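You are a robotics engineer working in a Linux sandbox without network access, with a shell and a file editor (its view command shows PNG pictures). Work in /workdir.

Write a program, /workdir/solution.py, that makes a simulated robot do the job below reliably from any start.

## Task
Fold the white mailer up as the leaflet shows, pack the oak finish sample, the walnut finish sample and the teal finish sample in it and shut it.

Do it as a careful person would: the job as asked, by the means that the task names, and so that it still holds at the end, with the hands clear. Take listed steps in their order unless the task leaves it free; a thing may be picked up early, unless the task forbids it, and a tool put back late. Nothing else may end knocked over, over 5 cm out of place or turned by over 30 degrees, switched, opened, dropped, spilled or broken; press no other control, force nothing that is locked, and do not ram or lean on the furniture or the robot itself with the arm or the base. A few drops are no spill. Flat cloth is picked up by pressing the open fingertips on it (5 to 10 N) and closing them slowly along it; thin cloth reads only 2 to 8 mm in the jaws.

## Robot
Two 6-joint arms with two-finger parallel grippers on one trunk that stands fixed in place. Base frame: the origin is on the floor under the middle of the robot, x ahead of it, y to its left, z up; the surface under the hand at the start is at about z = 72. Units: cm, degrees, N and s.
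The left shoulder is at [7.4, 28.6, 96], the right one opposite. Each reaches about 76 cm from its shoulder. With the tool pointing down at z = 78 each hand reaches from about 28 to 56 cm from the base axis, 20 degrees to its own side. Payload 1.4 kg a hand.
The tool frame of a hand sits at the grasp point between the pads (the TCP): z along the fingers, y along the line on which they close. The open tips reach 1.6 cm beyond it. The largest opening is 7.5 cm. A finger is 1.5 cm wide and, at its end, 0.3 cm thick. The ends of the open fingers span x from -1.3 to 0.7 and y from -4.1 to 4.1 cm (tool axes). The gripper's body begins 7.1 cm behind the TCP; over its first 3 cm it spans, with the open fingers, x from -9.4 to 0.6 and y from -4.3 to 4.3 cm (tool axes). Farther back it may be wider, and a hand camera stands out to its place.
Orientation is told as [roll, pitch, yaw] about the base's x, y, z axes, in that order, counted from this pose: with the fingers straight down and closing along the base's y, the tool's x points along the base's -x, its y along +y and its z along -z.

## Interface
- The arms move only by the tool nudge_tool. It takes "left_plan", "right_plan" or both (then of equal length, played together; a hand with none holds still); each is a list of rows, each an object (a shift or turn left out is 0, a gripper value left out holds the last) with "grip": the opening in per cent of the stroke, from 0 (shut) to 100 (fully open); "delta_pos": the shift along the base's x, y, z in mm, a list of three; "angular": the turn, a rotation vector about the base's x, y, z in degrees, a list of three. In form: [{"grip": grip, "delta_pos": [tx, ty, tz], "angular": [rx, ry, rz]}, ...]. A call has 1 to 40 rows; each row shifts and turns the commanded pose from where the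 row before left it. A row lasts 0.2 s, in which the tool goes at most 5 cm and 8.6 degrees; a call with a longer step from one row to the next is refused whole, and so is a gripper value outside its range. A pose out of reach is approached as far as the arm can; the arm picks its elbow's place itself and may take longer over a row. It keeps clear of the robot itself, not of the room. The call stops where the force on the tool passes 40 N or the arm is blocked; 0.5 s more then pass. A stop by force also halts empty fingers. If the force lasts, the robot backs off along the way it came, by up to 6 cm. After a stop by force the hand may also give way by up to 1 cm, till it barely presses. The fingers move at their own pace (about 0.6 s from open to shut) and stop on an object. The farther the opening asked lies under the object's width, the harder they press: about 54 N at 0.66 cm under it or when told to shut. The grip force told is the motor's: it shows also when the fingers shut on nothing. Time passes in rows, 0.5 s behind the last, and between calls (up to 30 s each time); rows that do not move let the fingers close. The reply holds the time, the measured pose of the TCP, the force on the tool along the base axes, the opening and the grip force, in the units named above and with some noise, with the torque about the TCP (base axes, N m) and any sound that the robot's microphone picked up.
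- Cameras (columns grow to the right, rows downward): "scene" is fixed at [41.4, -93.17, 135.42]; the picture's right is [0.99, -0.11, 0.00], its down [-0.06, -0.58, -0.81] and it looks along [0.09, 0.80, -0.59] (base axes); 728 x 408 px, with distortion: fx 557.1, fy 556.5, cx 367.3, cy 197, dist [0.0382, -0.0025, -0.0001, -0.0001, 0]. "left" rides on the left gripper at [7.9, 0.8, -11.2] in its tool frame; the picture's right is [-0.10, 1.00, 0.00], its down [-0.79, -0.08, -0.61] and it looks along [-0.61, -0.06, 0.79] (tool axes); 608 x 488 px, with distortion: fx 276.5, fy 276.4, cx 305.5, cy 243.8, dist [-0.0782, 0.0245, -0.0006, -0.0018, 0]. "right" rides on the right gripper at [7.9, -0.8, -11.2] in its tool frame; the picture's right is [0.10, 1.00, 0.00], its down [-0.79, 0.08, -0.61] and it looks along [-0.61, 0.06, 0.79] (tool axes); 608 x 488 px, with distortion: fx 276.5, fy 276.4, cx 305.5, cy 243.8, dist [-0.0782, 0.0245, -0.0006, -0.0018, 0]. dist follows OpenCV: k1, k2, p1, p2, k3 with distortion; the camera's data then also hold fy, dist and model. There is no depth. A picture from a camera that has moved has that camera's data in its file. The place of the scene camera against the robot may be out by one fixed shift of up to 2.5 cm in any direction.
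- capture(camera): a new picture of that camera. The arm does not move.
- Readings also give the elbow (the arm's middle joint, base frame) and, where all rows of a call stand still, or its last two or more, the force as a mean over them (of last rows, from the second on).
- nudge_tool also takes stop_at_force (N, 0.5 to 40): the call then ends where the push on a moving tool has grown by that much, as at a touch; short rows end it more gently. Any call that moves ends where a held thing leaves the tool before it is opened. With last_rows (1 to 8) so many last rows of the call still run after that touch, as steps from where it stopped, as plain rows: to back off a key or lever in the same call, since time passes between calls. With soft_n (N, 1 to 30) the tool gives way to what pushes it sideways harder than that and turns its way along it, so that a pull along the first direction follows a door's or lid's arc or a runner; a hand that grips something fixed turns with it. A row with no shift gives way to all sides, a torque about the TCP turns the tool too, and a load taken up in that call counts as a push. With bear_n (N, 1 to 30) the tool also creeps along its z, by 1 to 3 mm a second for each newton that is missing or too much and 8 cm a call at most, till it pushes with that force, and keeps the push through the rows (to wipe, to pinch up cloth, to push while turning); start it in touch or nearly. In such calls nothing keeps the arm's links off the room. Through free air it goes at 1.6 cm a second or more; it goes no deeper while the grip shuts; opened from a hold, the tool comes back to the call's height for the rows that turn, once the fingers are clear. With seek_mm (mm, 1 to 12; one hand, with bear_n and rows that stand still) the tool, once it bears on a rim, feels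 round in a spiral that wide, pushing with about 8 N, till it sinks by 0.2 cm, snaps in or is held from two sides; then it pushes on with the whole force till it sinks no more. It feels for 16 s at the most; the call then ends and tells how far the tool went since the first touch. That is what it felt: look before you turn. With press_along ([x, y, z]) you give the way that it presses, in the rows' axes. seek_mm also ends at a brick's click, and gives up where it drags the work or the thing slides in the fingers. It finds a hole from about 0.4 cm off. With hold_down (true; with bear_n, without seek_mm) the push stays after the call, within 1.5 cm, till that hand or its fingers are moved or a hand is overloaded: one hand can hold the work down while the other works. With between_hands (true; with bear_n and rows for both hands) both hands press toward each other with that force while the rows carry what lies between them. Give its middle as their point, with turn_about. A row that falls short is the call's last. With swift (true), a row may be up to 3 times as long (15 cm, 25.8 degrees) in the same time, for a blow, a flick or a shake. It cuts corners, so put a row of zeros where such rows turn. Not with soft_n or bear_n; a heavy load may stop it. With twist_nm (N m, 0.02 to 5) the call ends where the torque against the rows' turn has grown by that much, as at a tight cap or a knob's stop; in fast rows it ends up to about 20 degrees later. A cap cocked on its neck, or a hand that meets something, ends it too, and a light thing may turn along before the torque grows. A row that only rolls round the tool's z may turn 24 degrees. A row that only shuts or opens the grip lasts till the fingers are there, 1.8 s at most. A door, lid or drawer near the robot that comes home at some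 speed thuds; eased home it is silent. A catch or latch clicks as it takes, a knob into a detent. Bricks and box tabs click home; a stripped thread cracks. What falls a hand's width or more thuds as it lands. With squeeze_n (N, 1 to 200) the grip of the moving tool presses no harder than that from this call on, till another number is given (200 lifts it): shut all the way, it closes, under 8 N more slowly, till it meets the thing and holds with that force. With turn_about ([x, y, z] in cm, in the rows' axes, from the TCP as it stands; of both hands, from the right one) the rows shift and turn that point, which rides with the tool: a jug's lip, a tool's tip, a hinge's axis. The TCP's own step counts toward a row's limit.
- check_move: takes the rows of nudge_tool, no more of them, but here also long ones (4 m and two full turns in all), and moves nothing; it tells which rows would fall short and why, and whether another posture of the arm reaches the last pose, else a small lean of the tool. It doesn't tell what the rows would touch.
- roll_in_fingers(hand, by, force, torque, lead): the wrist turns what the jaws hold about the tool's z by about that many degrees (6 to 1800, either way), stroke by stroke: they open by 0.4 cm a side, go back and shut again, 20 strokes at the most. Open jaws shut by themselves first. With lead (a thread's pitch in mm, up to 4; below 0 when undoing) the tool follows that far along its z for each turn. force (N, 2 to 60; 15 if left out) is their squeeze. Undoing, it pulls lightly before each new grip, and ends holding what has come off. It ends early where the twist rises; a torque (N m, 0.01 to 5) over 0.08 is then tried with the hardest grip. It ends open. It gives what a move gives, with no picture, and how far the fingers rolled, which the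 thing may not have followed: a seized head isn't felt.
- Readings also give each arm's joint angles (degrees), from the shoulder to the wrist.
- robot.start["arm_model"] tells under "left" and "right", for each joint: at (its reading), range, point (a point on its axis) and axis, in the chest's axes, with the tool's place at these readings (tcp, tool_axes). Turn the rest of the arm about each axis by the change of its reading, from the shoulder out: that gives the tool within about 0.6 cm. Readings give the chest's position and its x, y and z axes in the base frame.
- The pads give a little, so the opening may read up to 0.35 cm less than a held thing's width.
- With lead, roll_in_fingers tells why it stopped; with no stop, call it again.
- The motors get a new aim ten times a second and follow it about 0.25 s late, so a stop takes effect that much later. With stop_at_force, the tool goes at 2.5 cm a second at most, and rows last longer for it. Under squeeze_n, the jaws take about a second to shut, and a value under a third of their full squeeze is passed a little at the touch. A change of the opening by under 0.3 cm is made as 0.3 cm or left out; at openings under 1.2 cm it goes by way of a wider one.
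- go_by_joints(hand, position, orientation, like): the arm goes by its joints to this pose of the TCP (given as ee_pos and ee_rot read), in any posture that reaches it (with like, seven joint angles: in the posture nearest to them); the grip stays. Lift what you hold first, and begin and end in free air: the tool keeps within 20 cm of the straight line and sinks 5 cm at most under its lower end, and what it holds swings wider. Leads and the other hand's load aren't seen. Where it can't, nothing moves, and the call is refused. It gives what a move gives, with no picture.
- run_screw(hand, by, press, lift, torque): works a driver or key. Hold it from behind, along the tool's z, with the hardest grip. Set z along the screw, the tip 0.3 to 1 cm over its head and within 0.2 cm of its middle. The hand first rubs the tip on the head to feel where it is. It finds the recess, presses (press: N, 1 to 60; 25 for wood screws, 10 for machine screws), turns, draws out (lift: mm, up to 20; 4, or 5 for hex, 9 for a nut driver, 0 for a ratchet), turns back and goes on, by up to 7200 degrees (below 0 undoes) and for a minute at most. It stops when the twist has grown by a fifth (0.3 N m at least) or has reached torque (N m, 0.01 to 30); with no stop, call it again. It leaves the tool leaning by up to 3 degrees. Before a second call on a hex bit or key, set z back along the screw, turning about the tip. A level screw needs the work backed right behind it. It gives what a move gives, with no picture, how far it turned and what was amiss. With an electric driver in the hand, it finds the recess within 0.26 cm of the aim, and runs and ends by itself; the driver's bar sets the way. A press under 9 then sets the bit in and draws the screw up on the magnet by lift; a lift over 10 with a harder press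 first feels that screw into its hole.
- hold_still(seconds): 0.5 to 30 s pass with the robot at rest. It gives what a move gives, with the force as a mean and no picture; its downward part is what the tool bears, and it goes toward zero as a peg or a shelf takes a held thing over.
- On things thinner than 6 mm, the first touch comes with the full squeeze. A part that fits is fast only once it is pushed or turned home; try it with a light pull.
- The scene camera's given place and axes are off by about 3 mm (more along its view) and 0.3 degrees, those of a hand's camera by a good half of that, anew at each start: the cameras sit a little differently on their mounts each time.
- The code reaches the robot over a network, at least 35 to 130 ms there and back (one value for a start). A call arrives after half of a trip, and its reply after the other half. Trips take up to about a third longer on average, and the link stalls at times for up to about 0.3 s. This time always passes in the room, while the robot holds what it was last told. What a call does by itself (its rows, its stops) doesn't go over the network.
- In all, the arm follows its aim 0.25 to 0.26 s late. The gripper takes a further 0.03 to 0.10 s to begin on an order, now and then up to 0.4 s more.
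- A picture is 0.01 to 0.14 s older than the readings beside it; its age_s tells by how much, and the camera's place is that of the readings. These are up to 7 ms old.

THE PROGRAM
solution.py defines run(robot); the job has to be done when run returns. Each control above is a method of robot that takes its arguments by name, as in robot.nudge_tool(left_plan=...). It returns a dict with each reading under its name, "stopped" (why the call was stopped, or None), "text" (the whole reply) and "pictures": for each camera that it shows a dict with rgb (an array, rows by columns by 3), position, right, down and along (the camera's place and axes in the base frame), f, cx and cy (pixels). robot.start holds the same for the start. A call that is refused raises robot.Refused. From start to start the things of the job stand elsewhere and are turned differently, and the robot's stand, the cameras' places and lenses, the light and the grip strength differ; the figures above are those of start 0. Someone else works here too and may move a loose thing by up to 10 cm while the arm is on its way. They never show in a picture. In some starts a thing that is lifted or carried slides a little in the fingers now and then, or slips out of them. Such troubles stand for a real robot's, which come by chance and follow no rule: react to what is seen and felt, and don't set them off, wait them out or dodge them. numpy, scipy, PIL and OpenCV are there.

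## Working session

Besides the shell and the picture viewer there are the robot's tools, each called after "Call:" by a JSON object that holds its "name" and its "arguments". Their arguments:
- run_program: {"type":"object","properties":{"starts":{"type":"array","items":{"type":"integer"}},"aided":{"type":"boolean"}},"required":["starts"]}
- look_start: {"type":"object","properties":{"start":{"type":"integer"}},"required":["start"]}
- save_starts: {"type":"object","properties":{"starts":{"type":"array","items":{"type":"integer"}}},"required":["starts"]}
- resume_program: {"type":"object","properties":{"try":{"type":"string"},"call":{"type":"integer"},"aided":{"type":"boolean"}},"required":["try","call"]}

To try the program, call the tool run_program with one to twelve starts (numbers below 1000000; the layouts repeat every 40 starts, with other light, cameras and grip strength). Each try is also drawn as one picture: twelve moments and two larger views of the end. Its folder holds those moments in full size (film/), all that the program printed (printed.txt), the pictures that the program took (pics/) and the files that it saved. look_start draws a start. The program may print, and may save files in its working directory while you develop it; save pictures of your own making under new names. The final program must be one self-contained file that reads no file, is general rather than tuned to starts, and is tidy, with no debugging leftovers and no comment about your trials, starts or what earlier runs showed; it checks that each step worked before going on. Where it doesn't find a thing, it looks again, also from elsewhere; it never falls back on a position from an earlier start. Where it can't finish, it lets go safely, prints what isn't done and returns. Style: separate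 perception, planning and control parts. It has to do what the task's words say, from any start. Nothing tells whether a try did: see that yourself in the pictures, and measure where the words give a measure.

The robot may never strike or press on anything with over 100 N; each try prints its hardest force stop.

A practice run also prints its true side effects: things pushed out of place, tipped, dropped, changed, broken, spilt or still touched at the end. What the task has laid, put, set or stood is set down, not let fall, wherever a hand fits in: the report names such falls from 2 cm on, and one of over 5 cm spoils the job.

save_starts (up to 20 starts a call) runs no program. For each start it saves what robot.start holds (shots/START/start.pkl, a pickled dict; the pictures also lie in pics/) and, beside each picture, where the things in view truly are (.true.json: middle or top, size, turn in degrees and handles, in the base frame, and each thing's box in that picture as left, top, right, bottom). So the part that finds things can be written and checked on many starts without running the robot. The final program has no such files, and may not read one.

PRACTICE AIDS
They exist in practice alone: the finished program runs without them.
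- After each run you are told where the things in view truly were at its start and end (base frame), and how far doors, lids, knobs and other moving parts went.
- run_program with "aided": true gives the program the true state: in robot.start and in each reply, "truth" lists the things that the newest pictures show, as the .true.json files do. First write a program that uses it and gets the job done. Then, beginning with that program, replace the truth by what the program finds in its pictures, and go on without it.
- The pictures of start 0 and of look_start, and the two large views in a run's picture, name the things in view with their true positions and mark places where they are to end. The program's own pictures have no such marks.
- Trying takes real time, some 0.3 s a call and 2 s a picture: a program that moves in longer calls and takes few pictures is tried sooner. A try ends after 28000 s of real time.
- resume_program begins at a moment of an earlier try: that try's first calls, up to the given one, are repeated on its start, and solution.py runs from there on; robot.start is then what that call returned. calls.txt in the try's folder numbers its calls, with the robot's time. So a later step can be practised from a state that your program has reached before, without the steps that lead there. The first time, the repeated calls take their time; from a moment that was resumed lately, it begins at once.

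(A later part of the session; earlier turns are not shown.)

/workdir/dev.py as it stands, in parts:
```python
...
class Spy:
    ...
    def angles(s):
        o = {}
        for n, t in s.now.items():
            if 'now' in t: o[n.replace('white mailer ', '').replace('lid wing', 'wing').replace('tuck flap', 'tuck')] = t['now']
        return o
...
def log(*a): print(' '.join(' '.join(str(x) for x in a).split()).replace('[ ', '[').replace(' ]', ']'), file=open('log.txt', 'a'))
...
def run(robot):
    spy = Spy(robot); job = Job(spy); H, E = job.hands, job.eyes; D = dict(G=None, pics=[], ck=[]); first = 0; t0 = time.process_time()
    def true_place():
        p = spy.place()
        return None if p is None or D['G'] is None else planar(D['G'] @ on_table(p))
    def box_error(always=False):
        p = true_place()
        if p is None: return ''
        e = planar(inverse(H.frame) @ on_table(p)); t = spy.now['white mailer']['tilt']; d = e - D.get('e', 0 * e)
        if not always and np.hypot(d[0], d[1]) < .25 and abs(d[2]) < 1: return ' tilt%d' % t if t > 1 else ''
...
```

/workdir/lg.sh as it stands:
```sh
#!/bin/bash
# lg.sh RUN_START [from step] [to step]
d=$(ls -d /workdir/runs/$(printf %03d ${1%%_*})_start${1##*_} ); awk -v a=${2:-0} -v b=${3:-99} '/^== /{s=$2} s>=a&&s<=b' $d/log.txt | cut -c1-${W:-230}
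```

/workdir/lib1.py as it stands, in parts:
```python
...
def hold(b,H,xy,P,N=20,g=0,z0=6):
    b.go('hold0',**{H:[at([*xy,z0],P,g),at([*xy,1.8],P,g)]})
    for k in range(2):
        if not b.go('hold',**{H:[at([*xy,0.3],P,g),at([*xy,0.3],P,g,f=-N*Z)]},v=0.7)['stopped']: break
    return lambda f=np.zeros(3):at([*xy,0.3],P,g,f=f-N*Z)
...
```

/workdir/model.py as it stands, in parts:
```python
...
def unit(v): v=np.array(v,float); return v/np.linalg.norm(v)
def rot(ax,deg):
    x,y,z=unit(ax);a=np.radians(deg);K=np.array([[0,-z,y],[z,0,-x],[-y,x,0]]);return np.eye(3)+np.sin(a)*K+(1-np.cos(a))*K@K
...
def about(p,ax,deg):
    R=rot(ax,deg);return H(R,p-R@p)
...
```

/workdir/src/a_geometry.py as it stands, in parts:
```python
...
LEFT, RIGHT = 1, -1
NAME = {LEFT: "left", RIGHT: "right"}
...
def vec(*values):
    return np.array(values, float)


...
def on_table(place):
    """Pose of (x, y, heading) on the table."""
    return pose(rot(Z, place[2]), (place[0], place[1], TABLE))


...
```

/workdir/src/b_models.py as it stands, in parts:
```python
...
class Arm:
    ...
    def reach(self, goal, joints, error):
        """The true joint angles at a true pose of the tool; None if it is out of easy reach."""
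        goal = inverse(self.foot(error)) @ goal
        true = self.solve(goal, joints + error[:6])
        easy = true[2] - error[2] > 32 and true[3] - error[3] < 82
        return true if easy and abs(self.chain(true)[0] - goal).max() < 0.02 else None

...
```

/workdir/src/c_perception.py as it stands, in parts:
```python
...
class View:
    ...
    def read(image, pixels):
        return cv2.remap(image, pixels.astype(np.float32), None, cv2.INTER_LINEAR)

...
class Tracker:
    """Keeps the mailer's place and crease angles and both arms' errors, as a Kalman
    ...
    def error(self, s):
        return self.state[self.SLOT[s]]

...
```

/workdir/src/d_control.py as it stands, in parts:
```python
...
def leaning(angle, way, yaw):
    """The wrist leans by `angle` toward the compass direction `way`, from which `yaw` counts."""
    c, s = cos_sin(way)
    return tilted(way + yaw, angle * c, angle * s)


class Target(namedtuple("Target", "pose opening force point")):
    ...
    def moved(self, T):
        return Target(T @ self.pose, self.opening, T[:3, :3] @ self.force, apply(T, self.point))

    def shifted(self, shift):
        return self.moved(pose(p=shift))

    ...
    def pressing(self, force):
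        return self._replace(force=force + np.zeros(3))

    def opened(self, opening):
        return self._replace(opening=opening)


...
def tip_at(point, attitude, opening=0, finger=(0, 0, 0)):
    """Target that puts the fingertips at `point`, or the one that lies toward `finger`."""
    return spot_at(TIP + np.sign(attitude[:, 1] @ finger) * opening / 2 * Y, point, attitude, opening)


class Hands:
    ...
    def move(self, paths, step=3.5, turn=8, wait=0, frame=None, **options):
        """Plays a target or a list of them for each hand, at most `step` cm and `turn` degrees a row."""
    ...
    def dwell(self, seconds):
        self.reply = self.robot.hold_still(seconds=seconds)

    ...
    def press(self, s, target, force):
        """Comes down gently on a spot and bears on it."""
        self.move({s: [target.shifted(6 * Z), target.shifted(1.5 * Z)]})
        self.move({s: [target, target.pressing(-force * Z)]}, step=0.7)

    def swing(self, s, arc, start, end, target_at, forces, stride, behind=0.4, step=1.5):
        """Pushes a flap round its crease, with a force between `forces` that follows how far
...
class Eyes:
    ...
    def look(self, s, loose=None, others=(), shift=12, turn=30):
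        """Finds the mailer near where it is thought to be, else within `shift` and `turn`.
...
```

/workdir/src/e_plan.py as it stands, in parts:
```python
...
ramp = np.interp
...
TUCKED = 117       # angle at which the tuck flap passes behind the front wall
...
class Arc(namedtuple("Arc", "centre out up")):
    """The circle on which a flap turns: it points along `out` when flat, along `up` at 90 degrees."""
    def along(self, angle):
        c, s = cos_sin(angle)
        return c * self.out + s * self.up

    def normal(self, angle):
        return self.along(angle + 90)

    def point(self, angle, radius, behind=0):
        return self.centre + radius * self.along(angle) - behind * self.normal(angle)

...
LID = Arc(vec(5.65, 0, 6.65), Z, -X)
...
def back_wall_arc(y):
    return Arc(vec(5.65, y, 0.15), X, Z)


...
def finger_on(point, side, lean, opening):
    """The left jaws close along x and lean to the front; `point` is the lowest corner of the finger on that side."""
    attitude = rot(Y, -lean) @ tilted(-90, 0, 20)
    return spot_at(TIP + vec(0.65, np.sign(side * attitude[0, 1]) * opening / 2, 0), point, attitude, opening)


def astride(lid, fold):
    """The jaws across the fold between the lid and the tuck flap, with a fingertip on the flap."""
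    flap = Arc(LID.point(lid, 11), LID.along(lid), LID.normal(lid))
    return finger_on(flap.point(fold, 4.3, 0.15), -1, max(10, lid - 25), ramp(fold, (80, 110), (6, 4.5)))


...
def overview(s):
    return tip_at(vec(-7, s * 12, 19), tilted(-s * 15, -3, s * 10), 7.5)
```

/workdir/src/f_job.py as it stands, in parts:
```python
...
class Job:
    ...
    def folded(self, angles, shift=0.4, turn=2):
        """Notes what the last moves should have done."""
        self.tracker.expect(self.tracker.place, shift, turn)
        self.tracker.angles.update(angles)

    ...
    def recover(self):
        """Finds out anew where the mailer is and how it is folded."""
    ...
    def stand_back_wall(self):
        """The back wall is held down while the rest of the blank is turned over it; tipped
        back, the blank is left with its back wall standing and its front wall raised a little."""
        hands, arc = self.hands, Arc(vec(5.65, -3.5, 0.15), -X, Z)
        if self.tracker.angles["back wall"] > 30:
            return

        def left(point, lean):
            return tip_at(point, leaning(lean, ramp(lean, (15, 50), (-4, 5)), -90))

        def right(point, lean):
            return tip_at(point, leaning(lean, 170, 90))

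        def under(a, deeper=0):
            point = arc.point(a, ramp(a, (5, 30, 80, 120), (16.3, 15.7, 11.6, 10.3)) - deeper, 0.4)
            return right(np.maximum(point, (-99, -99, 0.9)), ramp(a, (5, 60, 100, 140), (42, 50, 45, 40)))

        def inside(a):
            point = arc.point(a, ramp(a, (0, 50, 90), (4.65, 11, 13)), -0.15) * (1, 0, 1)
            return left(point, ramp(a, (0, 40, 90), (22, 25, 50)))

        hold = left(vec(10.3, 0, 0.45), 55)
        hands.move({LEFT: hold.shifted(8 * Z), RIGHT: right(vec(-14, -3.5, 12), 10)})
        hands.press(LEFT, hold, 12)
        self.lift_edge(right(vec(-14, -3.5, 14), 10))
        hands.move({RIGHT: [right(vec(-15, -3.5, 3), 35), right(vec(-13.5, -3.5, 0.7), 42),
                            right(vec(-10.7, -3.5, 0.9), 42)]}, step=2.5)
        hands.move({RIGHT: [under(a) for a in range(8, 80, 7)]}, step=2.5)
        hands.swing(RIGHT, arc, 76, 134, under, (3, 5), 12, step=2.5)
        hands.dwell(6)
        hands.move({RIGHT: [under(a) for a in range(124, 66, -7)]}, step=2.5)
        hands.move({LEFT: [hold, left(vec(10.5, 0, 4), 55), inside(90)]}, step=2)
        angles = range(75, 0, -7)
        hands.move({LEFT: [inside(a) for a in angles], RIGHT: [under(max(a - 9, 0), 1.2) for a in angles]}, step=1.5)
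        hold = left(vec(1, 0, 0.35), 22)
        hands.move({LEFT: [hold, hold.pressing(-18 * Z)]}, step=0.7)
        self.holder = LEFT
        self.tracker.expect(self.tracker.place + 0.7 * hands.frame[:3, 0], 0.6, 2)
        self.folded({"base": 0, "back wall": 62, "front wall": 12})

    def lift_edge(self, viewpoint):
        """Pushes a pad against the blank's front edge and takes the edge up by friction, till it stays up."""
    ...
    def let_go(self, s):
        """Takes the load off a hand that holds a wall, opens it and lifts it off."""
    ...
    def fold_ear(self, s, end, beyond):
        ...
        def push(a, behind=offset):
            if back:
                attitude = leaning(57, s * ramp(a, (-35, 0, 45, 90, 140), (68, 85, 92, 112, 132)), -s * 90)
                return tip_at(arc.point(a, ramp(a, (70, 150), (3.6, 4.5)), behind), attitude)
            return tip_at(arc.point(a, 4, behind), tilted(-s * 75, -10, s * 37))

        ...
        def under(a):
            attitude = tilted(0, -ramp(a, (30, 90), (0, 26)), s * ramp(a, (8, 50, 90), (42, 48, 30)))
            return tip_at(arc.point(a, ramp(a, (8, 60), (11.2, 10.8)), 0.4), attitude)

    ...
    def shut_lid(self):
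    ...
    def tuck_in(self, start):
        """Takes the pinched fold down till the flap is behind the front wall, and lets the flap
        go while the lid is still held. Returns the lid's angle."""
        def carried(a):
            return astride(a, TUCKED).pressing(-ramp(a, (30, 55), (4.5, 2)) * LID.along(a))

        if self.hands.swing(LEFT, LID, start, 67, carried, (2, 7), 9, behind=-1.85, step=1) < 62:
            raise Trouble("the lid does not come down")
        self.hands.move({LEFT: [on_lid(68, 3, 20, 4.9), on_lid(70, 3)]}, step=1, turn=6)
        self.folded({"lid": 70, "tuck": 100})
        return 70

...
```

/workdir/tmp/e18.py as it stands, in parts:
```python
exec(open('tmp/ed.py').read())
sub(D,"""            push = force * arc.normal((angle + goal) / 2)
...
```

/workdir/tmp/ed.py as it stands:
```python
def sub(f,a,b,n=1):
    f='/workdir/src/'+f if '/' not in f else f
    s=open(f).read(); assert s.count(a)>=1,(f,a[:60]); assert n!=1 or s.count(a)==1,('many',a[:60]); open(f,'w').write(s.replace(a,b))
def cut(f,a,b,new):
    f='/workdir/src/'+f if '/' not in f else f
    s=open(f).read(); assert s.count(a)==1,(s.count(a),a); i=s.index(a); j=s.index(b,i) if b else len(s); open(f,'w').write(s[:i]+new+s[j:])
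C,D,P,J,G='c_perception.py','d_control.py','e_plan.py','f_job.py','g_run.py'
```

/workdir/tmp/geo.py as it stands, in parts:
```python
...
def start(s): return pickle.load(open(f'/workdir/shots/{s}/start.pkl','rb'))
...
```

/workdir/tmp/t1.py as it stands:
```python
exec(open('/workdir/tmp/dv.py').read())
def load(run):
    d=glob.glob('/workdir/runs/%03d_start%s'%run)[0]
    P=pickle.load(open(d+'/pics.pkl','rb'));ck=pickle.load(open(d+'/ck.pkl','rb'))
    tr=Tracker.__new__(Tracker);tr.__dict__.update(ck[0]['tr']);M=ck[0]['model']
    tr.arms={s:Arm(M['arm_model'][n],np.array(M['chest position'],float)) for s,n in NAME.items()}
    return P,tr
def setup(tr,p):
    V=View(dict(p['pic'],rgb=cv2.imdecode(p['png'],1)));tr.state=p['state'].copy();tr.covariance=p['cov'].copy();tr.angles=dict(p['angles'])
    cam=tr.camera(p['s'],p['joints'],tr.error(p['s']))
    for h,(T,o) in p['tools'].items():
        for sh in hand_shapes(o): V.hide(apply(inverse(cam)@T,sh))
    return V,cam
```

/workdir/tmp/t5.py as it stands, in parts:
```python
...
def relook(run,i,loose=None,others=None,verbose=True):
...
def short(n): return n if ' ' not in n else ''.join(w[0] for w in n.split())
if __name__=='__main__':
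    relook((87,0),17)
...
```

```bash
cd /workdir; W=190 ./lg.sh 91_43
```

```text
== 26 shut_lid call 335
600#336 let_go:1330 L[-1.7 9.4 5.1]l54 o0.9 B[0.2 -0.2 0.6]
601#337 let_go:1331 L[-1.6 9.2 5.2]l54 o3.0 lwt=88
602#338 let_go:1332 L[-5.5 9. 9.8]l54 o3.0
604#339 shut_lid:1703 L[-7.2 12. 19.]l10 o7.5 R[-7. -11.9 19.]l10 o7.5
LOOK 0 right share 0.91 score 141 [42.2 7.2 -2.4] B[0. -0. 0.8] lid 1/2 tuck 61/58 lwt 80/88
608#341 shut_lid:1708 L[4.7 -0.5 24.1]l22 o6.0 R[-8.9 -21.8 18.9]l10 o7.5
609#342 shut_lid:1709 L[4.7 -0.5 21.5]l22 o6.0
612#343 pinch_fol:1731 L[4.2 -0.5 16.9]l23e[0.4 0.1 0.5] o4.6 tuck=118
613#344 pinch_fol:1735 L[4.3 -0.5 16.7]l23e[0.5 0.1 0.3] o4.6 lid=3 tuck=122
614#345 pinch_fol:1735 L[4.3 -0.7 16.6]l23 o4.6
616#346 tuck_in:1743 L[1.9 -0.6 14.6]l21e[-0.5 0. -1.] o3.5 bw=91 lid=11 tuck=132
617#347 tuck_in:1743 L[1.3 -0.6 14.2]l22e[0.7 -0. -0.4] o4.5 tuck=127
618#348 tuck_in:1743 L[1. -0.7 14.1]l24e[1.1 -0. -0.2] o4.5 lid=15
619#349 tuck_in:1743 L[0.2 -0.7 13.7]l23e[0.6 -0.1 -0.5] o4.5 lid=22 tuck=123
620#350 tuck_in:1743 L[-1.1 -0.7 12.9]l22 o4.5 lid=34 tuck=115
621#351 tuck_in:1743 L[-2.6 -0.6 11.]l27e[-0.6 0.1 -0.7] o4.5 lid=51 tuck=110
622#352 tuck_in:1743 L[-3.4 -0.5 8.6]l38e[-0.7 0.2 -0.9] o4.5 lid=68
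624#353 tuck_in:1745 L[-4.6 -0.7 9.4]l20 o7.0 tuck=104
626#354 shut_lid:1713 L[-4.9 -0.7 7.]l20 o7.0 lid=91 tuck=88
628#355 shut_lid:1715 L[-4.8 -0.8 7.]l21 o7.0
629#356 shut_lid:1715 L[-4.9 -0.9 7.]l21 o7.0
647#358 shut_lid:1717 L[-5.2 -0.4 14.7]l20 o7.0
650#359 shut_lid:1718 L[-7.1 11.8 18.6]l10 o7.5 R[-7.1 -11.7 19.]l11 o7.5
LOOK 1 right share 0.98 score 156 [41.8 7.2 -2.1] B[0.2 -0. 0.6] lid 90/91 lwt 80/88
END t 650 cpu 2 bw=91 fw=88 lfe=90 rfe=90 lbe=89 rbe=89 low=89 lwt=88 riw=100 row=90 rwt=80 liw=90 lw=91 lid=91 rw=95 tuck=88
```

```bash
cd /workdir && grep -E "^ *(343|344|345|346|347)\b" runs/091_start43/calls.txt | cut -c1-420; python - <<'EOF'
import pickle
ck=pickle.load(open('/workdir/runs/091_start43/ck.pkl','rb'))
for c in ck:
    if 343<=c['calls']<=348: print(c['calls'],c['hands']['grip'],c['reply']['left_opening'],c['reply']['left_finger_force'],c['reply']['left_force'],repr(c['reply']['text'][:60]))
c=[c for c in ck if c['calls']==346][0];print(c['reply']['text'])
EOF
cat > tmp/k3.py <<'EOF'
import sys,glob,pickle,numpy as np
sys.path.insert(0,'/workdir/tmp')
import model as M; from geo import start
src=''.join(open(f).read() for f in sorted(glob.glob('/workdir/src/[a-z]_*.py')));exec(src)
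np.set_printoptions(precision=1,suppress=True,linewidth=200)
tr=Tracker(start(5))
def need(s,t,place):
    arm=tr.arms[s];t=t.moved(on_table(place));inward=unit(np.cross(Z,arm.points[0]-t.point))
    for lean in range(0,60,3):
        j=arm.reach(about(t.point,rot(inward,lean))@t.pose,arm.zero,tr.error(s))
        if j is not None: return lean
    return 99
for s,places in ((1,((41.5,7,0),(44,7,0),(41.5,16,0),(38.5,22,0))),(-1,((39.5,11,0),(42,11,0),(38,18,0)))):
  for way in (68,76,85):
    for place in places:
        arc=Arc(vec(5.65,s*9.49,2.8),s*Y,-X);a=-29
        st=tip_at(arc.point(a,3.6,2.7),leaning(57,s*ramp(a,(-35,0),(way,85)),-s*90))
        print(s,way,place,[need(s,t,place) for t in (st.shifted((-2,s*6,6)),st.shifted(4.5*arc.along(a)+1.5*Z),st)],st.point)
EOF
python tmp/k3.py
```

```text
343 612.4 s nudge_tool
344 613.4 s nudge_tool
345 614.3 s nudge_tool
346 616.4 s nudge_tool
347 617.3 s nudge_tool
343 {1: np.float64(4.5), -1: 7.5} 4.6 0.4 [-0.5, 0.5, 4.3] 't: 612.4\nleft_ee_pos: [46.51, 6.42, 90.36]\nleft_ee_rot: [14.'
344 {1: np.float64(4.5), -1: 7.5} 4.6 0.1 [-0.7, 0.8, 3.9] 't: 613.4\nleft_ee_pos: [46.59, 6.44, 90.18]\nleft_ee_rot: [15.'
345 {1: np.float64(4.5), -1: 7.5} 4.6 0.1 [-2.5, 0.9, 3.2] 't: 614.3\nleft_ee_pos: [46.53, 6.31, 90.08]\nleft_ee_rot: [15.'
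346 {1: np.float64(4.5), -1: 7.5} 3.55 2.2 [0.7, 0.9, 3.1] 't: 616.4\nleft_ee_pos: [44.08, 6.43, 88.08]\nleft_ee_rot: [11.'
347 {1: np.float64(4.5), -1: 7.5} 4.48 1.1 [2.3, -0.6, 2.7] 't: 617.3\nleft_ee_pos: [43.45, 6.47, 87.75]\nleft_ee_rot: [14.'
348 {1: np.float64(4.5), -1: 7.5} 4.5 2.8 [3.3, -1.3, 3.2] 't: 618.2\nleft_ee_pos: [43.06, 6.43, 87.64]\nleft_ee_rot: [15.'
t: 616.4
left_ee_pos: [44.08, 6.43, 88.08]
left_ee_rot: [11.7, -18.8, -102.4]
left_force: [0.7, 0.9, 3.1]
left_ft_torque: [0.01, 0.0, 0.04]
left_opening: 3.55
left_finger_force: 2.2
left_joint angles: [31.8, 29.0, 0.0, 91.1, 42.2, 76.7, -66.5]
left_elbow: [18.59, 22.19, 119.1]
right_ee_pos: [32.2, -14.28, 92.56]
right_ee_rot: [10.0, -3.3, 15.2]
right_force: [0.2, 1.3, 0.1]
right_ft_torque: [-0.01, 0.05, -0.02]
right_opening: 7.49
right_finger_force: 0.0
right_joint angles: [24.6, 13.1, 0.0, 102.4, 59.6, 80.7, 9.5]
right_elbow: [13.3, -26.72, 121.69]
left joints allow a turn about the tool's z of: [50.0, -190.0]
chest position: [-0.0, 0.0, 96.0]
chest axes: [[1.0, 0.0, 0.0], [0.0, 1.0, 0.0], [0.0, 0.0, 1.0]]
1 68 (41.5, 7, 0) [24, 30, 21] [ 9.8 11.3  2.8]
1 68 (44, 7, 0) [27, 36, 30] [ 9.8 11.3  2.8]
1 68 (41.5, 16, 0) [33, 36, 27] [ 9.8 11.3  2.8]
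1 68 (38.5, 22, 0) [33, 36, 27] [ 9.8 11.3  2.8]
1 76 (41.5, 7, 0) [15, 24, 12] [ 9.8 11.3  2.8]
1 76 (44, 7, 0) [21, 30, 21] [ 9.8 11.3  2.8]
1 76 (41.5, 16, 0) [27, 30, 21] [ 9.8 11.3  2.8]
1 76 (38.5, 22, 0) [30, 30, 21] [ 9.8 11.3  2.8]
1 85 (41.5, 7, 0) [6, 12, 0] [ 9.8 11.3  2.8]
1 85 (44, 7, 0) [12, 21, 12] [ 9.8 11.3  2.8]
1 85 (41.5, 16, 0) [21, 24, 12] [ 9.8 11.3  2.8]
1 85 (38.5, 22, 0) [24, 27, 15] [ 9.8 11.3  2.8]
-1 68 (39.5, 11, 0) [3, 18, 12] [  9.8 -11.3   2.8]
-1 68 (42, 11, 0) [12, 27, 21] [  9.8 -11.3   2.8]
-1 68 (38, 18, 0) [0, 15, 9] [  9.8 -11.3   2.8]
-1 76 (39.5, 11, 0) [0, 6, 0] [  9.8 -11.3   2.8]
-1 76 (42, 11, 0) [0, 15, 9] [  9.8 -11.3   2.8]
-1 76 (38, 18, 0) [0, 3, 0] [  9.8 -11.3   2.8]
-1 85 (39.5, 11, 0) [0, 0, 0] [  9.8 -11.3   2.8]
-1 85 (42, 11, 0) [0, 3, 0] [  9.8 -11.3   2.8]
-1 85 (38, 18, 0) [0, 0, 0] [  9.8 -11.3   2.8]
```

```bash
cd /workdir && cat > tmp/e19.py <<'EOF'
exec(open('tmp/ed.py').read())
sub(J,"(68, 85, 92, 112, 132)","(78, 85, 92, 112, 132)")
sub(J,"""            return astride(a, TUCKED).pressing(-ramp(a, (30, 55), (4.5, 2)) * LID.along(a))
""","""            force = ramp(a, (10, 20, 30, 42), (0, 1.5, 1.5, 0)) * LID.normal(a) - ramp(a, (32, 55), (5.5, 2.5)) * LID.along(a)
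            return astride(a, TUCKED).pressing(force).opened(4.5 if a < 36 else 4.1)
""")
sub(J,"carried, (2, 7), 9,","carried, (2, 6), 9,")
EOF
python tmp/e19.py; cat > tmp/t6.py <<'EOF'
exec(open('/workdir/tmp/t5.py').read().split("if __name__")[0])
for r,i in (((89,52),26),((89,52),44),((89,52),45),((89,41),32),((89,41),49),((89,41),50),((89,43),46)):
    try: relook(r,i,verbose=False)
    except Exception as e: print(r,i,repr(e))
EOF
OMP_NUM_THREADS=1 timeout 200 python tmp/t6.py; python build.py rec=3
```

```text
(89, 52) 26 {'bw': '89/88', 'lbe': '-31/-30', 'lfe': '89/98', 'fw': '88/88', 'lid': '-1/0', 'lw': '-3/0'}
(89, 52) 44 {'lid': '47/46', 'tuck': '56/56'}
(89, 52) 45 {'lid': '47/46', 'tuck': '56/56'}
(89, 41) 32 {'bw': '88/88', 'lbe': '-25/-32', 'lfe': '88/88', 'fw': '89/89', 'lid': '0/-0', 'lw': '-2/0'}
(89, 41) 49 {'lid': '71/44', 'tuck': '100/58'}
(89, 41) 50 {'lid': '45/44', 'tuck': '59/58'}
(89, 43) 46 {'lid': '48/47', 'tuck': '58/58'}
```

```bash
cd /workdir && W=170 ./lg.sh 89_51 2 4 | tail -42 | head -60; echo; W=170 ./lg.sh 89_43 2 3 | tail -32; cat x1.py | head -20
```

```text
278#149 fold_fron:1214 R[-5.8 -3.4 4.4]l32
279#150 fold_fron:1214 R[-4.5 -3.6 4.8]l33
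280#151 fold_fron:1214 R[-3.5 -3.7 4.4]l35
280#152 fold_fron:1214 R[-2.8 -3.7 3.6]l38
281#153 fold_fron:1214 R[-2.3 -3.2 2.7]l38
302#155 fold_fron:1216 R[-15.2 -1.8 16.6]l10 o7.5
LOOK 32 right share 0.97 score 135 [40.7 12.8 82.4] B[0.1 -0.1 0.1] bw 60/62 fw -0/0
!! TROUBLE the front wall stands at -0 degrees
== 3 RECOVER call 156
305#157 withdraw:1032 R[-15.3 -10.2 17.]l17 o7.5
307#158 withdraw:1034 R[-7.3 -11.8 19.1]l26 o7.5
309#159 let_go:1323 L[1. -0. 0.5]l22
311#160 let_go:1324 L[0.2 0. 1.1]l24e[-0.8 0.1 0.7] o3.0 B[0.5 -0.1 0.7]
312#161 let_go:1325 L[2.8 -0.1 6.5]l22 o3.0
315#162 withdraw:1032 L[-5.1 10.1 27.1]l23 o3.0
318#163 withdraw:1034 L[-6.9 12. 18.9]l10 o7.4
LOOK 33 left share 0.95 score 161 [40.9 13.2 82.3] B[0.1 -0. 0.8] base -0/? bw 60/? fw -0/0 lid 0/?
LOOK 34 right share 0.97 score 178 [40.9 13.2 82.4] B[0.1 -0. 0.8] base -0/? bw 60/? fw -0/0 lid 0/?
== 2 stand_back_wall call 165
== 3 fold_front_wall call 165
327#166 fold_fron:1207 L[-2.2 0. 11.4]l22 R[-17.1 -5. 11.6]l15
328#167 fold_fron:1209 L[1. -0. 2.1]l22
331#168 fold_fron:1210 L[1.1 -0. 0.4]l22
334#169 fold_fron:1212 R[-11.6 -3.5 0.7]l42
334#170 fold_fron:1213 R[-9.9 -3.5 1.3]l43e[0.3 -0. 0.5]
336#171 fold_fron:1214 R[-7.4 -4.4 6.1]l47e[2.5 -0.9 3.4]
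337#172 fold_fron:1214 R[-5.8 -3.4 4.5]l32
338#173 fold_fron:1214 R[-4.5 -3.5 4.7]l32
339#174 fold_fron:1214 R[-3.5 -3.5 4.2]l35
340#175 fold_fron:1214 R[-2.6 -3.7 3.7]l38
341#176 fold_fron:1214 R[-2.2 -3.4 2.8]l38
361#178 fold_fron:1216 R[-15.1 -2. 16.9]l10 o7.5
LOOK 35 right share 0.97 score 138 [40.9 13.2 82.6] B[0.1 -0.1 0.6] bw 60/62 fw -0/0
!! TROUBLE the front wall stands at -0 degrees
364#180 withdraw:1032 R[-15. -10.2 17.4]l17 o7.5
367#181 withdraw:1034 R[-7.3 -11.9 18.8]l29 o7.5
369#182 let_go:1323 L[0.9 0. 0.6]l22
370#183 let_go:1324 L[0.3 -0.1 1.1]l24e[-0.9 -0.1 0.7] o3.0
371#184 let_go:1325 L[2.7 -0.2 6.5]l22 o3.0 B[0.4 -0.1 0.6]
374#185 withdraw:1032 L[-5.1 10. 27.]l23 o3.0
378#186 withdraw:1034 L[-7.1 11.9 19.1]l10 o7.5
END t 378 cpu 30 bw=62 fw=1

83#59 lift_edge:1185 R[-9.4 -3.6 0.9]l14e[0.1 -0.3 0.5] o7.5 tilt4
85#60 lift_edge:1186 R[-8.2 -3.2 1.1]l15 o7.5 L[10.2 -0.1 0.6]l55 tilt4
88#61 lift_edge:1188 R[-2. -3.5 12.2]l17e[1.9 -0.2 -0.7] o7.5 bw=46 fw=6 B[1.9 -0. 0.2] tilt46
89#62 lift_edge:1190 R[-5.2 -3.3 13.]l12e[-1.1 -0. 0.2] o7.5 L[10.3 -0.1 0.6]l55 bw=12 fw=1 B[0.3 -0. 0.2] tilt12
91#63 lift_edge:1192 R[-13.8 -3.5 13.8]l10 o7.5 tilt12
LOOK 18 right share 0.93 score 72 [42. 11.3 75.5] B[0.3 -0. 0.2] tilt12 base 12/? bw 0/12
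94#65 stand_bac:1153 R[-10.6 -3.6 1.3]l42 tilt12
96#66 stand_bac:1155 R[1.8 -3.4 10.8]l46e[-1. 0.1 -0.7] bw=71 B[3.9 -0. 0.2] tilt71
97#67 stand_bac:1156 R[5.3 -3.5 12.5]l48e[0.4 0. 1.] bw=89 B[5.7 0. 0.2] tilt89
98#68 stand_bac:1156 R[7.4 -3.5 11.2]l46e[-0. 0. 0.9] bw=99 B[6.7 -0. 0.2] tilt99
99#69 stand_bac:1156 R[9.3 -3.4 10.7]l46e[0.2 0.1 1.4] bw=109 B[7.6 0. 0.2] tilt109
100#70 stand_bac:1156 R[11.2 -3.5 9.9]l46e[0.8 0. 1.8] bw=120 B[8.6 0. 0.2] tilt120
100#71 stand_bac:1156 R[12.3 -3.4 7.8]l44e[0.8 0.1 1.] bw=131 B[9.5 -0. 0.2] tilt131
110#73 stand_bac:1158 R[0.7 -3.4 11.6]l49 bw=77 B[4.5 0. 0.2] tilt77
112#74 stand_bac:1159 L[5.6 -0.2 13.1]l50 bw=73 B[4.1 0. 0.2] tilt73
117#75 stand_bac:1161 L[0.1 -0.1 1.5]l23e[-0.3 -0.1 0.7] R[-10.8 -3.4 1.2]l42 bw=62 B[0.6 -0.1 0.2] tilt8
120#76 stand_bac:1163 L[0.4 -0.2 0.6]l23e[-0.6 -0.2 0.3] fw=11
== 3 fold_front_wall call 76
LOOK 19 right share 0.93 score 28 [42. 11.9 75.2] B[0.2 -0.3 0.5] bw 62/62 fw 12/11
121#78 fold_fron:1213 R[-11.9 -3.2 -0.]l39e[-1.7 0.3 -0.8] fw=4
123#79 fold_fron:1214 R[-11. -3.3 2.5]l38e[-1.1 0.2 -0.3] fw=27 B[0.5 -0.3 1.6]
124#80 fold_fron:1214 R[-9.2 -3.6 4.]l38e[-0. -0.1 1.1] fw=45 B[1.1 -0.2 2.8]
125#81 fold_fron:1214 R[-6.4 -3.5 5.8]l34e[1.2 -0. 1.9] fw=76
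126#82 fold_fron:1214 R[-5.7 -3.6 4.1]l32e[-0.5 -0.1 0.3] fw=77
126#83 fold_fron:1214 R[-5.7 -3.5 3.6]l30e[-1.1 0. -0.6]
127#84 fold_fron:1214 R[-5.4 -3.4 3.7]l30e[-1.3 0.1 -1.2] fw=81
128#85 fold_fron:1214 R[-5. -3.4 3.8]l30e[-1.5 0.1 -1.7] fw=88
129#86 fold_fron:1214 R[-4.2 -3.4 3.8]l31e[-1.6 0.1 -1.8] fw=99
130#87 fold_fron:1214 R[-2.9 -3.3 3.5]l33e[-1.2 0.2 -1.5] fw=118
131#88 fold_fron:1214 R[-1.9 -3.4 2.9]l35e[-1.3 0.1 -0.9] fw=135 lfe=-2 rfe=-2
151#90 fold_fron:1216 R[-15.1 -2. 17.1]l10 o7.5 fw=81
LOOK 20 right share 0.79 score 84 [42.6 12.8 77.9] B[0.1 0.1 0.1] bw 62/63 fw 80/81
def x_1(job, spy):
    H = job.hands; arc = front_wall_arc(-3.5)
    def A(): log('   ', {short(k): round(v, 1) for k, v in spy.angles().items() if abs(v) > .5})
    def push(a):
        attitude = leaning(ramp(a, (30, 60, 110, 140), (42, 30, 32, 38)), 170, 90)
        return tip_at(arc.point(a, ramp(a, (30, 140), (5.2, 4.7)), 0.4), attitude)
    job.eyes.look(RIGHT, {"back wall": 7, "front wall": 5})
    H.swing(RIGHT, arc, 20, 125, push, (5.5, 8.5), 16)
    def push2(a, behind=0.3): return tip_at(arc.point(a, 5.6, behind), leaning(ramp(a, (80, 145), (45, 30)), 170, 90))
    H.move({RIGHT: [push(100), push(75), push2(60, 1.2), push2(70)]}, step=2)
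    H.swing(RIGHT, arc, 70, 140, push2, (2, 6), 20); A()
    for F in (6, 10, 14, 18, 22):
        a = arc.polar(H.tip(RIGHT), .3)[0]
        H.move({RIGHT: push2(a + 1).pressing(F * unit(vec(.35, 0, -1)))}, step=.7, wait=2); A()
    H.dwell(15); A()
    H.move({RIGHT: [push2(a) for a in range(140, 69, -10)] + [tip_at(vec(-11, -3.5, 6), leaning(35, 170, 90)), job.front_view()]}, step=2.5, wait=1); A()
    job.folded({"front wall": 85}); job.see(RIGHT, loose={"back wall": 7, "front wall": 7})
    arc = back_wall_arc(0)
    def push(a): return tip_at(arc.point(a, ramp(a, (60, 100), (6.8, 5.7)), 0.4), leaning(ramp(a, (60, 140), (55, 25)), 5, -90))
    stop = tip_at(vec(-6.2, 0, 0.7), leaning(56, 170, 90))
```

```bash
cd /workdir && cat > tmp/e20.py <<'EOF'
exec(open('tmp/ed.py').read())
sub(J,"""        hands, arc = self.hands, Arc(vec(5.65, -3.5, 0.15), -X, Z)
        if self.tracker.angles["back wall"] > 30:
            return
""","""        hands, arc = self.hands, Arc(vec(5.65, -3.5, 0.15), -X, Z)
        standing = self.tracker.angles["back wall"]
        if standing > 30 and self.tracker.angles["front wall"] > 8:
            return
""")
cut(J,"""        hold = left(vec(10.3, 0, 0.45), 55)
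""","""        hands.move({LEFT: [hold, left(vec(10.5, 0, 4), 55), inside(90)]}""","""        hold, ahead = left(vec(10.3, 0, 0.45), 55), right(vec(-14, -3.5, 14), 10)
        if standing > 30:
            tipping = [left(back_wall_arc(0).point(a, 4.65, -0.3), ramp(a, (0, 70), (55, 0)))
                       for a in np.linspace(standing, 0, 7)]
            hands.move({LEFT: [tipping[0].shifted((-8, 4, 14)), tipping[0].shifted((-2, 0, 1))], RIGHT: ahead})
            hands.move({LEFT: tipping + [hold.pressing(-12 * Z)]}, step=0.8)
            self.folded({"base": standing, "back wall": 0}, 1, 2)
            self.eyes.look(RIGHT, {"base": 5})
            hands.move({RIGHT: [under(a) for a in (40, 54, 68)]}, step=2.5)
        else:
            hands.move({LEFT: hold.shifted(8 * Z), RIGHT: ahead})
            hands.press(LEFT, hold, 12)
            self.lift_edge(ahead)
            hands.move({RIGHT: [right(vec(-15, -3.5, 3), 35), right(vec(-13.5, -3.5, 0.7), 42),
                                right(vec(-10.7, -3.5, 0.9), 42)]}, step=2.5)
            hands.move({RIGHT: [under(a) for a in range(8, 80, 7)]}, step=2.5)
            hands.swing(RIGHT, arc, 76, 134, under, (3, 5), 12, step=2.5)
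            hands.dwell(6)
            hands.move({RIGHT: [under(a) for a in range(124, 66, -7)]}, step=2.5)
""")
EOF
python tmp/e20.py; cat > x2.py <<'EOF'
def x_2(job, spy):
    H = job.hands
    job.let_go(LEFT)
    H.move({s: overview(s) for s in NAME}, wait=1)
    above = finger_on(LID.point(0, 9, 0.15), 1, 10, 7.4)
    def push(a): return finger_on(LID.point(a, 9, 0.15), 1, 5, 0).pressing(-3 * LID.along(a))
    H.move({LEFT: [push(0).shifted((-6, 8, 10)), push(0).shifted((2, 0, 8)), push(0).shifted((1, 0, 0))], RIGHT: overview(RIGHT).shifted((-2, -10, 0))})
    H.swing(LEFT, LID, 0, 84, push, (2, 6), 14, behind=.3)
    H.dwell(10)
    H.move({LEFT: [push(60).pressing(0), push(45).pressing(0), push(45).pressing(0).shifted(9 * Z)]})
    job.folded({"lid": 90, "tuck": 90}, 1, 4)
    job.recover()
    job.shut_lid()
EXPERIMENT = x_2
EOF
python build.py rec=0 resume=89_43:26 x=x2
```

```text
resume 089_start43 call 335
```

Call:
{"name": "resume_program", "arguments": {"try": "089_start43", "call": 335, "aided": true}}

```text
start 43: the program ran to its end; ended at 628 s after 15 calls; force stops 0; side effects: none; picture: runs/092_start43/film.png
truly, at the start (base frame, cm): white mailer middle [46.6, 13.2, 72.1], turned -79.0 degrees; oak finish sample middle [43.0, -28.7, 74.2], turned -65.0 degrees; white mailer inside top [47.0, 13.3, 72.3], turned -79.0 degrees; walnut finish sample middle [51.2, -24.9, 74.2], turned -65.0 degrees; teal finish sample middle [59.4, -21.2, 74.2], turned -65.0 degrees; white shop rag middle [20.0, -67.0, 90.3], its own corners [[12.8, -74.1, 90.1], [13.4, -74.2, 90.3], [13.5, -73.9, 90.4], [13.1, -73.4, 90.6]], 27% lying open; white mailer front wall middle [37.9, 11.5, 72.1], turned to 0.0 degrees (shut 90.0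, open 0.0); white mailer left front ear middle [35.7, 23.3, 72.1], turned to -0.0 degrees (shut 90.0, open 0.0); white mailer right front ear middle [40.4, -0.3, 72.1], turned to -0.0 degrees (shut 90.0, open 0.0); white mailer left outer wall middle [44.1, 26.1, 72.1], turned to -0.0 degrees (shut 90.0, open 0.0); white mailer right outer wall middle [49.2, 0.4, 72.1], turned to -0.0 degrees (shut 90.0, open 0.0); lipping strip middle [45.0, -70.0, 90.9], turned 90.0 degrees; white mailer left wall top middle [43.4, 29.6, 72.1], turned to 0.0 degrees (shut 90.0, open 0.0); white mailer right wall top middle [49.9, -3.2, 72.1], turned to 0.0 degrees (shut 90.0, open 0.0); white mailer back wall middle [55.4, 14.9, 72.1], turned to -0.0 degrees (shut 90.0, open 0.0); white mailer left inner wall middle [42.7, 33.0, 72.1], turned to 0.0 degrees (shut 90.0, open 0.0)
truly, at the end (base frame, cm): white mailer middle [34.6, 7.1, 72.1], turned -84.0 degrees; oak finish sample middle [35.2, 6.2, 73.1], turned 6.0 degrees; white mailer inside top [35.0, 7.2, 72.3], turned -84.0 degrees; walnut finish sample middle [35.3, 6.0, 74.7], turned 6.0 degrees; teal finish sample middle [35.2, 5.9, 76.3], turned 6.0 degrees; white mailer tuck flap middle [35.1, 7.2, 90.3], turned to 58.5 degrees (shut 90.0, open 0.0); white mailer lid middle [39.0, 7.6, 84.0], turned to 11.1 degrees (shut 90.0, open 0.0); white mailer right lid wing middle [37.5, -1.1, 83.5], turned to 95.1 degrees (shut 90.0, open 0.0); white mailer left lid wing middle [35.7, 16.0, 83.5], turned to 91.1 degrees (shut 90.0, open 0.0); white mailer right wall top middle [35.7, -2.3, 78.7], turned to 80.9 degrees (shut 90.0, open 0.0); white mailer back wall middle [40.2, 7.7, 75.4], turned to 91.2 degrees (shut 90.0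, open 0.0); white mailer left wall top middle [33.6, 16.6, 78.7], turned to 88.2 degrees (shut 90.0, open 0.0); white mailer right outer wall middle [35.7, -2.7, 75.4], turned to 89.6 degrees (shut 90.0, open 0.0); white mailer right inner wall middle [35.6, -1.9, 75.6], turned to 98.4 degrees (shut 90.0, open 0.0); white mailer left inner wall middle [33.6, 16.2, 75.5], turned to 91.1 degrees (shut 90.0, open 0.0); white mailer left outer wall middle [33.6, 16.9, 75.4], turned to 89.6 degrees (shut 90.0, open 0.0)
truly, parts that move: white mailer front wall turns from 90 (shut) to 0 (open) degrees: 0 at the start, 0 to 89.5 on the way, 89.5 at the end; white mailer left front ear turns from 90 (shut) to 0 (open) degrees: -0 at the start, -0 to 89.5 on the way, 89.5 at the end; white mailer right front ear turns from 90 (shut) to 0 (open) degrees: -0 at the start, -0 to -0 on the way, -0 at the end; white mailer left outer wall turns from 90 (shut) to 0 (open) degrees: -0 at the start, -0 to 89.7 on the way, 89.6 at the end; white mailer right outer wall turns from 90 (shut) to 0 (open) degrees: -0 at the start, -0 to 89.6 on the way, 89.6 at the end; white mailer left wall top turns from 90 (shut) to 0 (open) degrees: 0 at the start, 0 to 89.4 on the way, 88.2 at the end; white mailer right wall top turns from 90 (shut) to 0 (open) degrees: 0 at the start, 0 to 80.9 on the way, 80.9 at the end; white mailer back wall turns from 90 (shut) to 0 (open) degrees: -0 at the start, -0 to 91.2 on the way, 91.2 at the end
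Traceback (most recent call last):
  File "solution.py", line 1938, in run
    if EXPERIMENT: EXPERIMENT(job, spy)
                   ~~~~~~~~~~^^^^^^^^^^
  File "solution.py", line 1968, in x_2
    job.recover()
    ~~~~~~~~~~~^^
  File "solution.py", line 1930, in logged_recover
    log('== %d RECOVER call %d' % (D['i'], spy.calls)); count[0] += 1
                                   ~^^^^^
KeyError: 'i'
```

```bash
cd /workdir; W=190 ./lg.sh 92_43
```

```text
600#336 let_go:1340 L[-1.8 9.4 5.1]l54 o0.9
601#337 let_go:1341 L[-1.6 9.2 5.2]l54 o3.0 lwt=88
602#338 let_go:1342 L[-5.5 9. 9.8]l54 o3.0
604#339 x_2:1960 L[-7.2 12. 19.1]l11 o7.5 R[-6.9 -11.9 19.]l10 o7.5
608#340 x_2:1963 L[6.3 -0.3 14.8]l20e[-0.5 0.3 -1.1] R[-8.9 -21.8 18.8]l9 o7.5 bw=90 lid=3
610#341 x_2:1964 L[2.4 -0.1 14.3]l19e[-1.2 0.5 -1.4] lid=6 B[-2.8 -0.4 7.5]
610#342 x_2:1964 L[1.3 -0.5 14.2]l21e[1.5 0.1 -0.2] B[-4.3 -0.7 8.1]
612#343 x_2:1964 L[0.3 -0.6 13.9]l22e[1.7 -0. 0.1] lid=13
612#344 x_2:1964 L[-1.5 -0.5 12.6]l21e[0.6 0.1 -0.5] lid=10 B[-7. -0.9 8.7]
613#345 x_2:1964 L[-2. -0.5 10.9]l21e[1.3 0.1 -0.1] lid=17
614#346 x_2:1964 L[-2.8 -0.7 10.4]l22e[1.4 -0.1 1.1] lid=23 tuck=68
615#347 x_2:1964 L[-2.8 -0.6 10.3]l22e[1.5 -0. 1.8]
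616#348 x_2:1964 L[-2.8 -0.6 10.3]l22e[1.5 -0. 2.]
628#350 x_2:1966 L[-0.8 -0.4 21.8]l20e[-0.2 0.2 -0.6] lid=11 tuck=58
Traceback (most recent call last): File "solution.py", line 1938, in run if EXPERIMENT: EXPERIMENT(job, spy) ~~~~~~~~~~^^^^^^^^^^ File "solution.py", line 1968, in x_2 job.recover() ~~~~~~~~
END t 628 cpu 0 bw=90 fw=88 lfe=90 rfe=90 lbe=89 rbe=89 low=89 lwt=88 riw=100 row=90 rwt=80 liw=90 lw=91 lid=11 rw=95 tuck=58
```

```bash
cd /workdir && sed -i "s/D = dict(G=None, pics=\[\], ck=\[\])/D = dict(G=None, pics=[], ck=[], i=0)/" dev.py; cat > x2.py <<'EOF'
def x_2(job, spy):
    global TUCKED
    TUCKED = 88
    try: job.shut_lid()
    except Trouble as e: log('!! TROUBLE', e)
    TUCKED = 117
    job.recover()
    job.shut_lid()
EXPERIMENT = x_2
EOF
python build.py rec=2 resume=89_43:26 x=x2
```

```text
resume 089_start43 call 335
```

Call:
{"name": "resume_program", "arguments": {"try": "089_start43", "call": 335, "aided": true}}

```text
start 43: the program ran to its end; ended at 701 s after 47 calls; force stops 0; side effects: none; picture: runs/093_start43/film.png
truly, at the start (base frame, cm): white mailer middle [46.6, 13.2, 72.1], turned -79.0 degrees; oak finish sample middle [43.0, -28.7, 74.2], turned -65.0 degrees; white mailer inside top [47.0, 13.3, 72.3], turned -79.0 degrees; walnut finish sample middle [51.2, -24.9, 74.2], turned -65.0 degrees; teal finish sample middle [59.4, -21.2, 74.2], turned -65.0 degrees; white shop rag middle [20.0, -67.0, 90.3], its own corners [[12.8, -74.1, 90.1], [13.4, -74.2, 90.3], [13.5, -73.9, 90.4], [13.1, -73.4, 90.6]], 27% lying open; white mailer front wall middle [37.9, 11.5, 72.1], turned to 0.0 degrees (shut 90.0, open 0.0); white mailer left front ear middle [35.7, 23.3, 72.1], turned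 to -0.0 degrees (shut 90.0, open 0.0); white mailer right front ear middle [40.4, -0.3, 72.1], turned to -0.0 degrees (shut 90.0, open 0.0); white mailer left outer wall middle [44.1, 26.1, 72.1], turned to -0.0 degrees (shut 90.0, open 0.0); white mailer right outer wall middle [49.2, 0.4, 72.1], turned to -0.0 degrees (shut 90.0, open 0.0); lipping strip middle [45.0, -70.0, 90.9], turned 90.0 degrees; white mailer left wall top middle [43.4, 29.6, 72.1], turned to 0.0 degrees (shut 90.0, open 0.0); white mailer right wall top middle [49.9, -3.2, 72.1], turned to 0.0 degrees (shut 90.0, open 0.0); white mailer back wall middle [55.4, 14.9, 72.1], turned to -0.0 degrees (shut 90.0, open 0.0); white mailer left inner wall middle [42.7, 33.0, 72.1], turned to 0.0 degrees (shut 90.0, open 0.0)
truly, at the end (base frame, cm): white mailer middle [49.4, 6.4, 72.1], turned -94.0 degrees; oak finish sample middle [48.9, 5.5, 73.1], turned -4.0 degrees; walnut finish sample middle [48.9, 5.4, 74.7], turned -3.0 degrees; teal finish sample middle [48.9, 5.3, 76.3], turned -3.0 degrees; white mailer tuck flap middle [43.9, 6.8, 84.8], turned to 58.5 degrees (shut 90.0, open 0.0); white mailer right lid wing middle [48.7, -2.0, 80.4], turned to 95.0 degrees (shut 90.0, open 0.0); white mailer left lid wing middle [49.8, 15.1, 80.4], turned to 91.1 degrees (shut 90.0, open 0.0); white mailer right wall top middle [48.8, -3.1, 78.7], turned to 80.9 degrees (shut 90.0, open 0.0); white mailer left wall top middle [50.0, 15.9, 78.7], turned to 88.2 degrees (shut 90.0, open 0.0); white mailer lid middle [50.8, 6.4, 82.2], turned to 49.7 degrees (shut 90.0, open 0.0); white mailer left outer wall middle [50.0, 16.3, 75.4], turned to 89.6 degrees (shut 90.0, open 0.0); white mailer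 right inner wall middle [48.8, -2.7, 75.6], turned to 98.4 degrees (shut 90.0, open 0.0); white mailer right outer wall middle [48.8, -3.4, 75.4], turned to 89.6 degrees (shut 90.0, open 0.0); white mailer front wall middle [43.8, 6.8, 75.4], turned to 90.6 degrees (shut 90.0, open 0.0); white mailer back wall middle [55.0, 6.1, 75.4], turned to 90.1 degrees (shut 90.0, open 0.0); sample board middle [51.2, -24.9, 72.7], turned -65.0 degrees
truly, parts that move: white mailer front wall turns from 90 (shut) to 0 (open) degrees: 0 at the start, 0 to 91.2 on the way, 90.6 at the end; white mailer left front ear turns from 90 (shut) to 0 (open) degrees: -0 at the start, -0 to 89.5 on the way, 89.5 at the end; white mailer right front ear turns from 90 (shut) to 0 (open) degrees: -0 at the start, -0 to -0 on the way, -0 at the end; white mailer left outer wall turns from 90 (shut) to 0 (open) degrees: -0 at the start, -0 to 89.7 on the way, 89.6 at the end; white mailer right outer wall turns from 90 (shut) to 0 (open) degrees: -0 at the start, -0 to 89.7 on the way, 89.6 at the end; white mailer left wall top turns from 90 (shut) to 0 (open) degrees: 0 at the start, 0 to 89.4 on the way, 88.2 at the end; white mailer right wall top turns from 90 (shut) to 0 (open) degrees: 0 at the start, 0 to 80.9 on the way, 80.9 at the end; white mailer back wall turns from 90 (shut) to 0 (open) degrees: -0 at the start, -0 to 91.2 on the way, 90.1 at the end
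```

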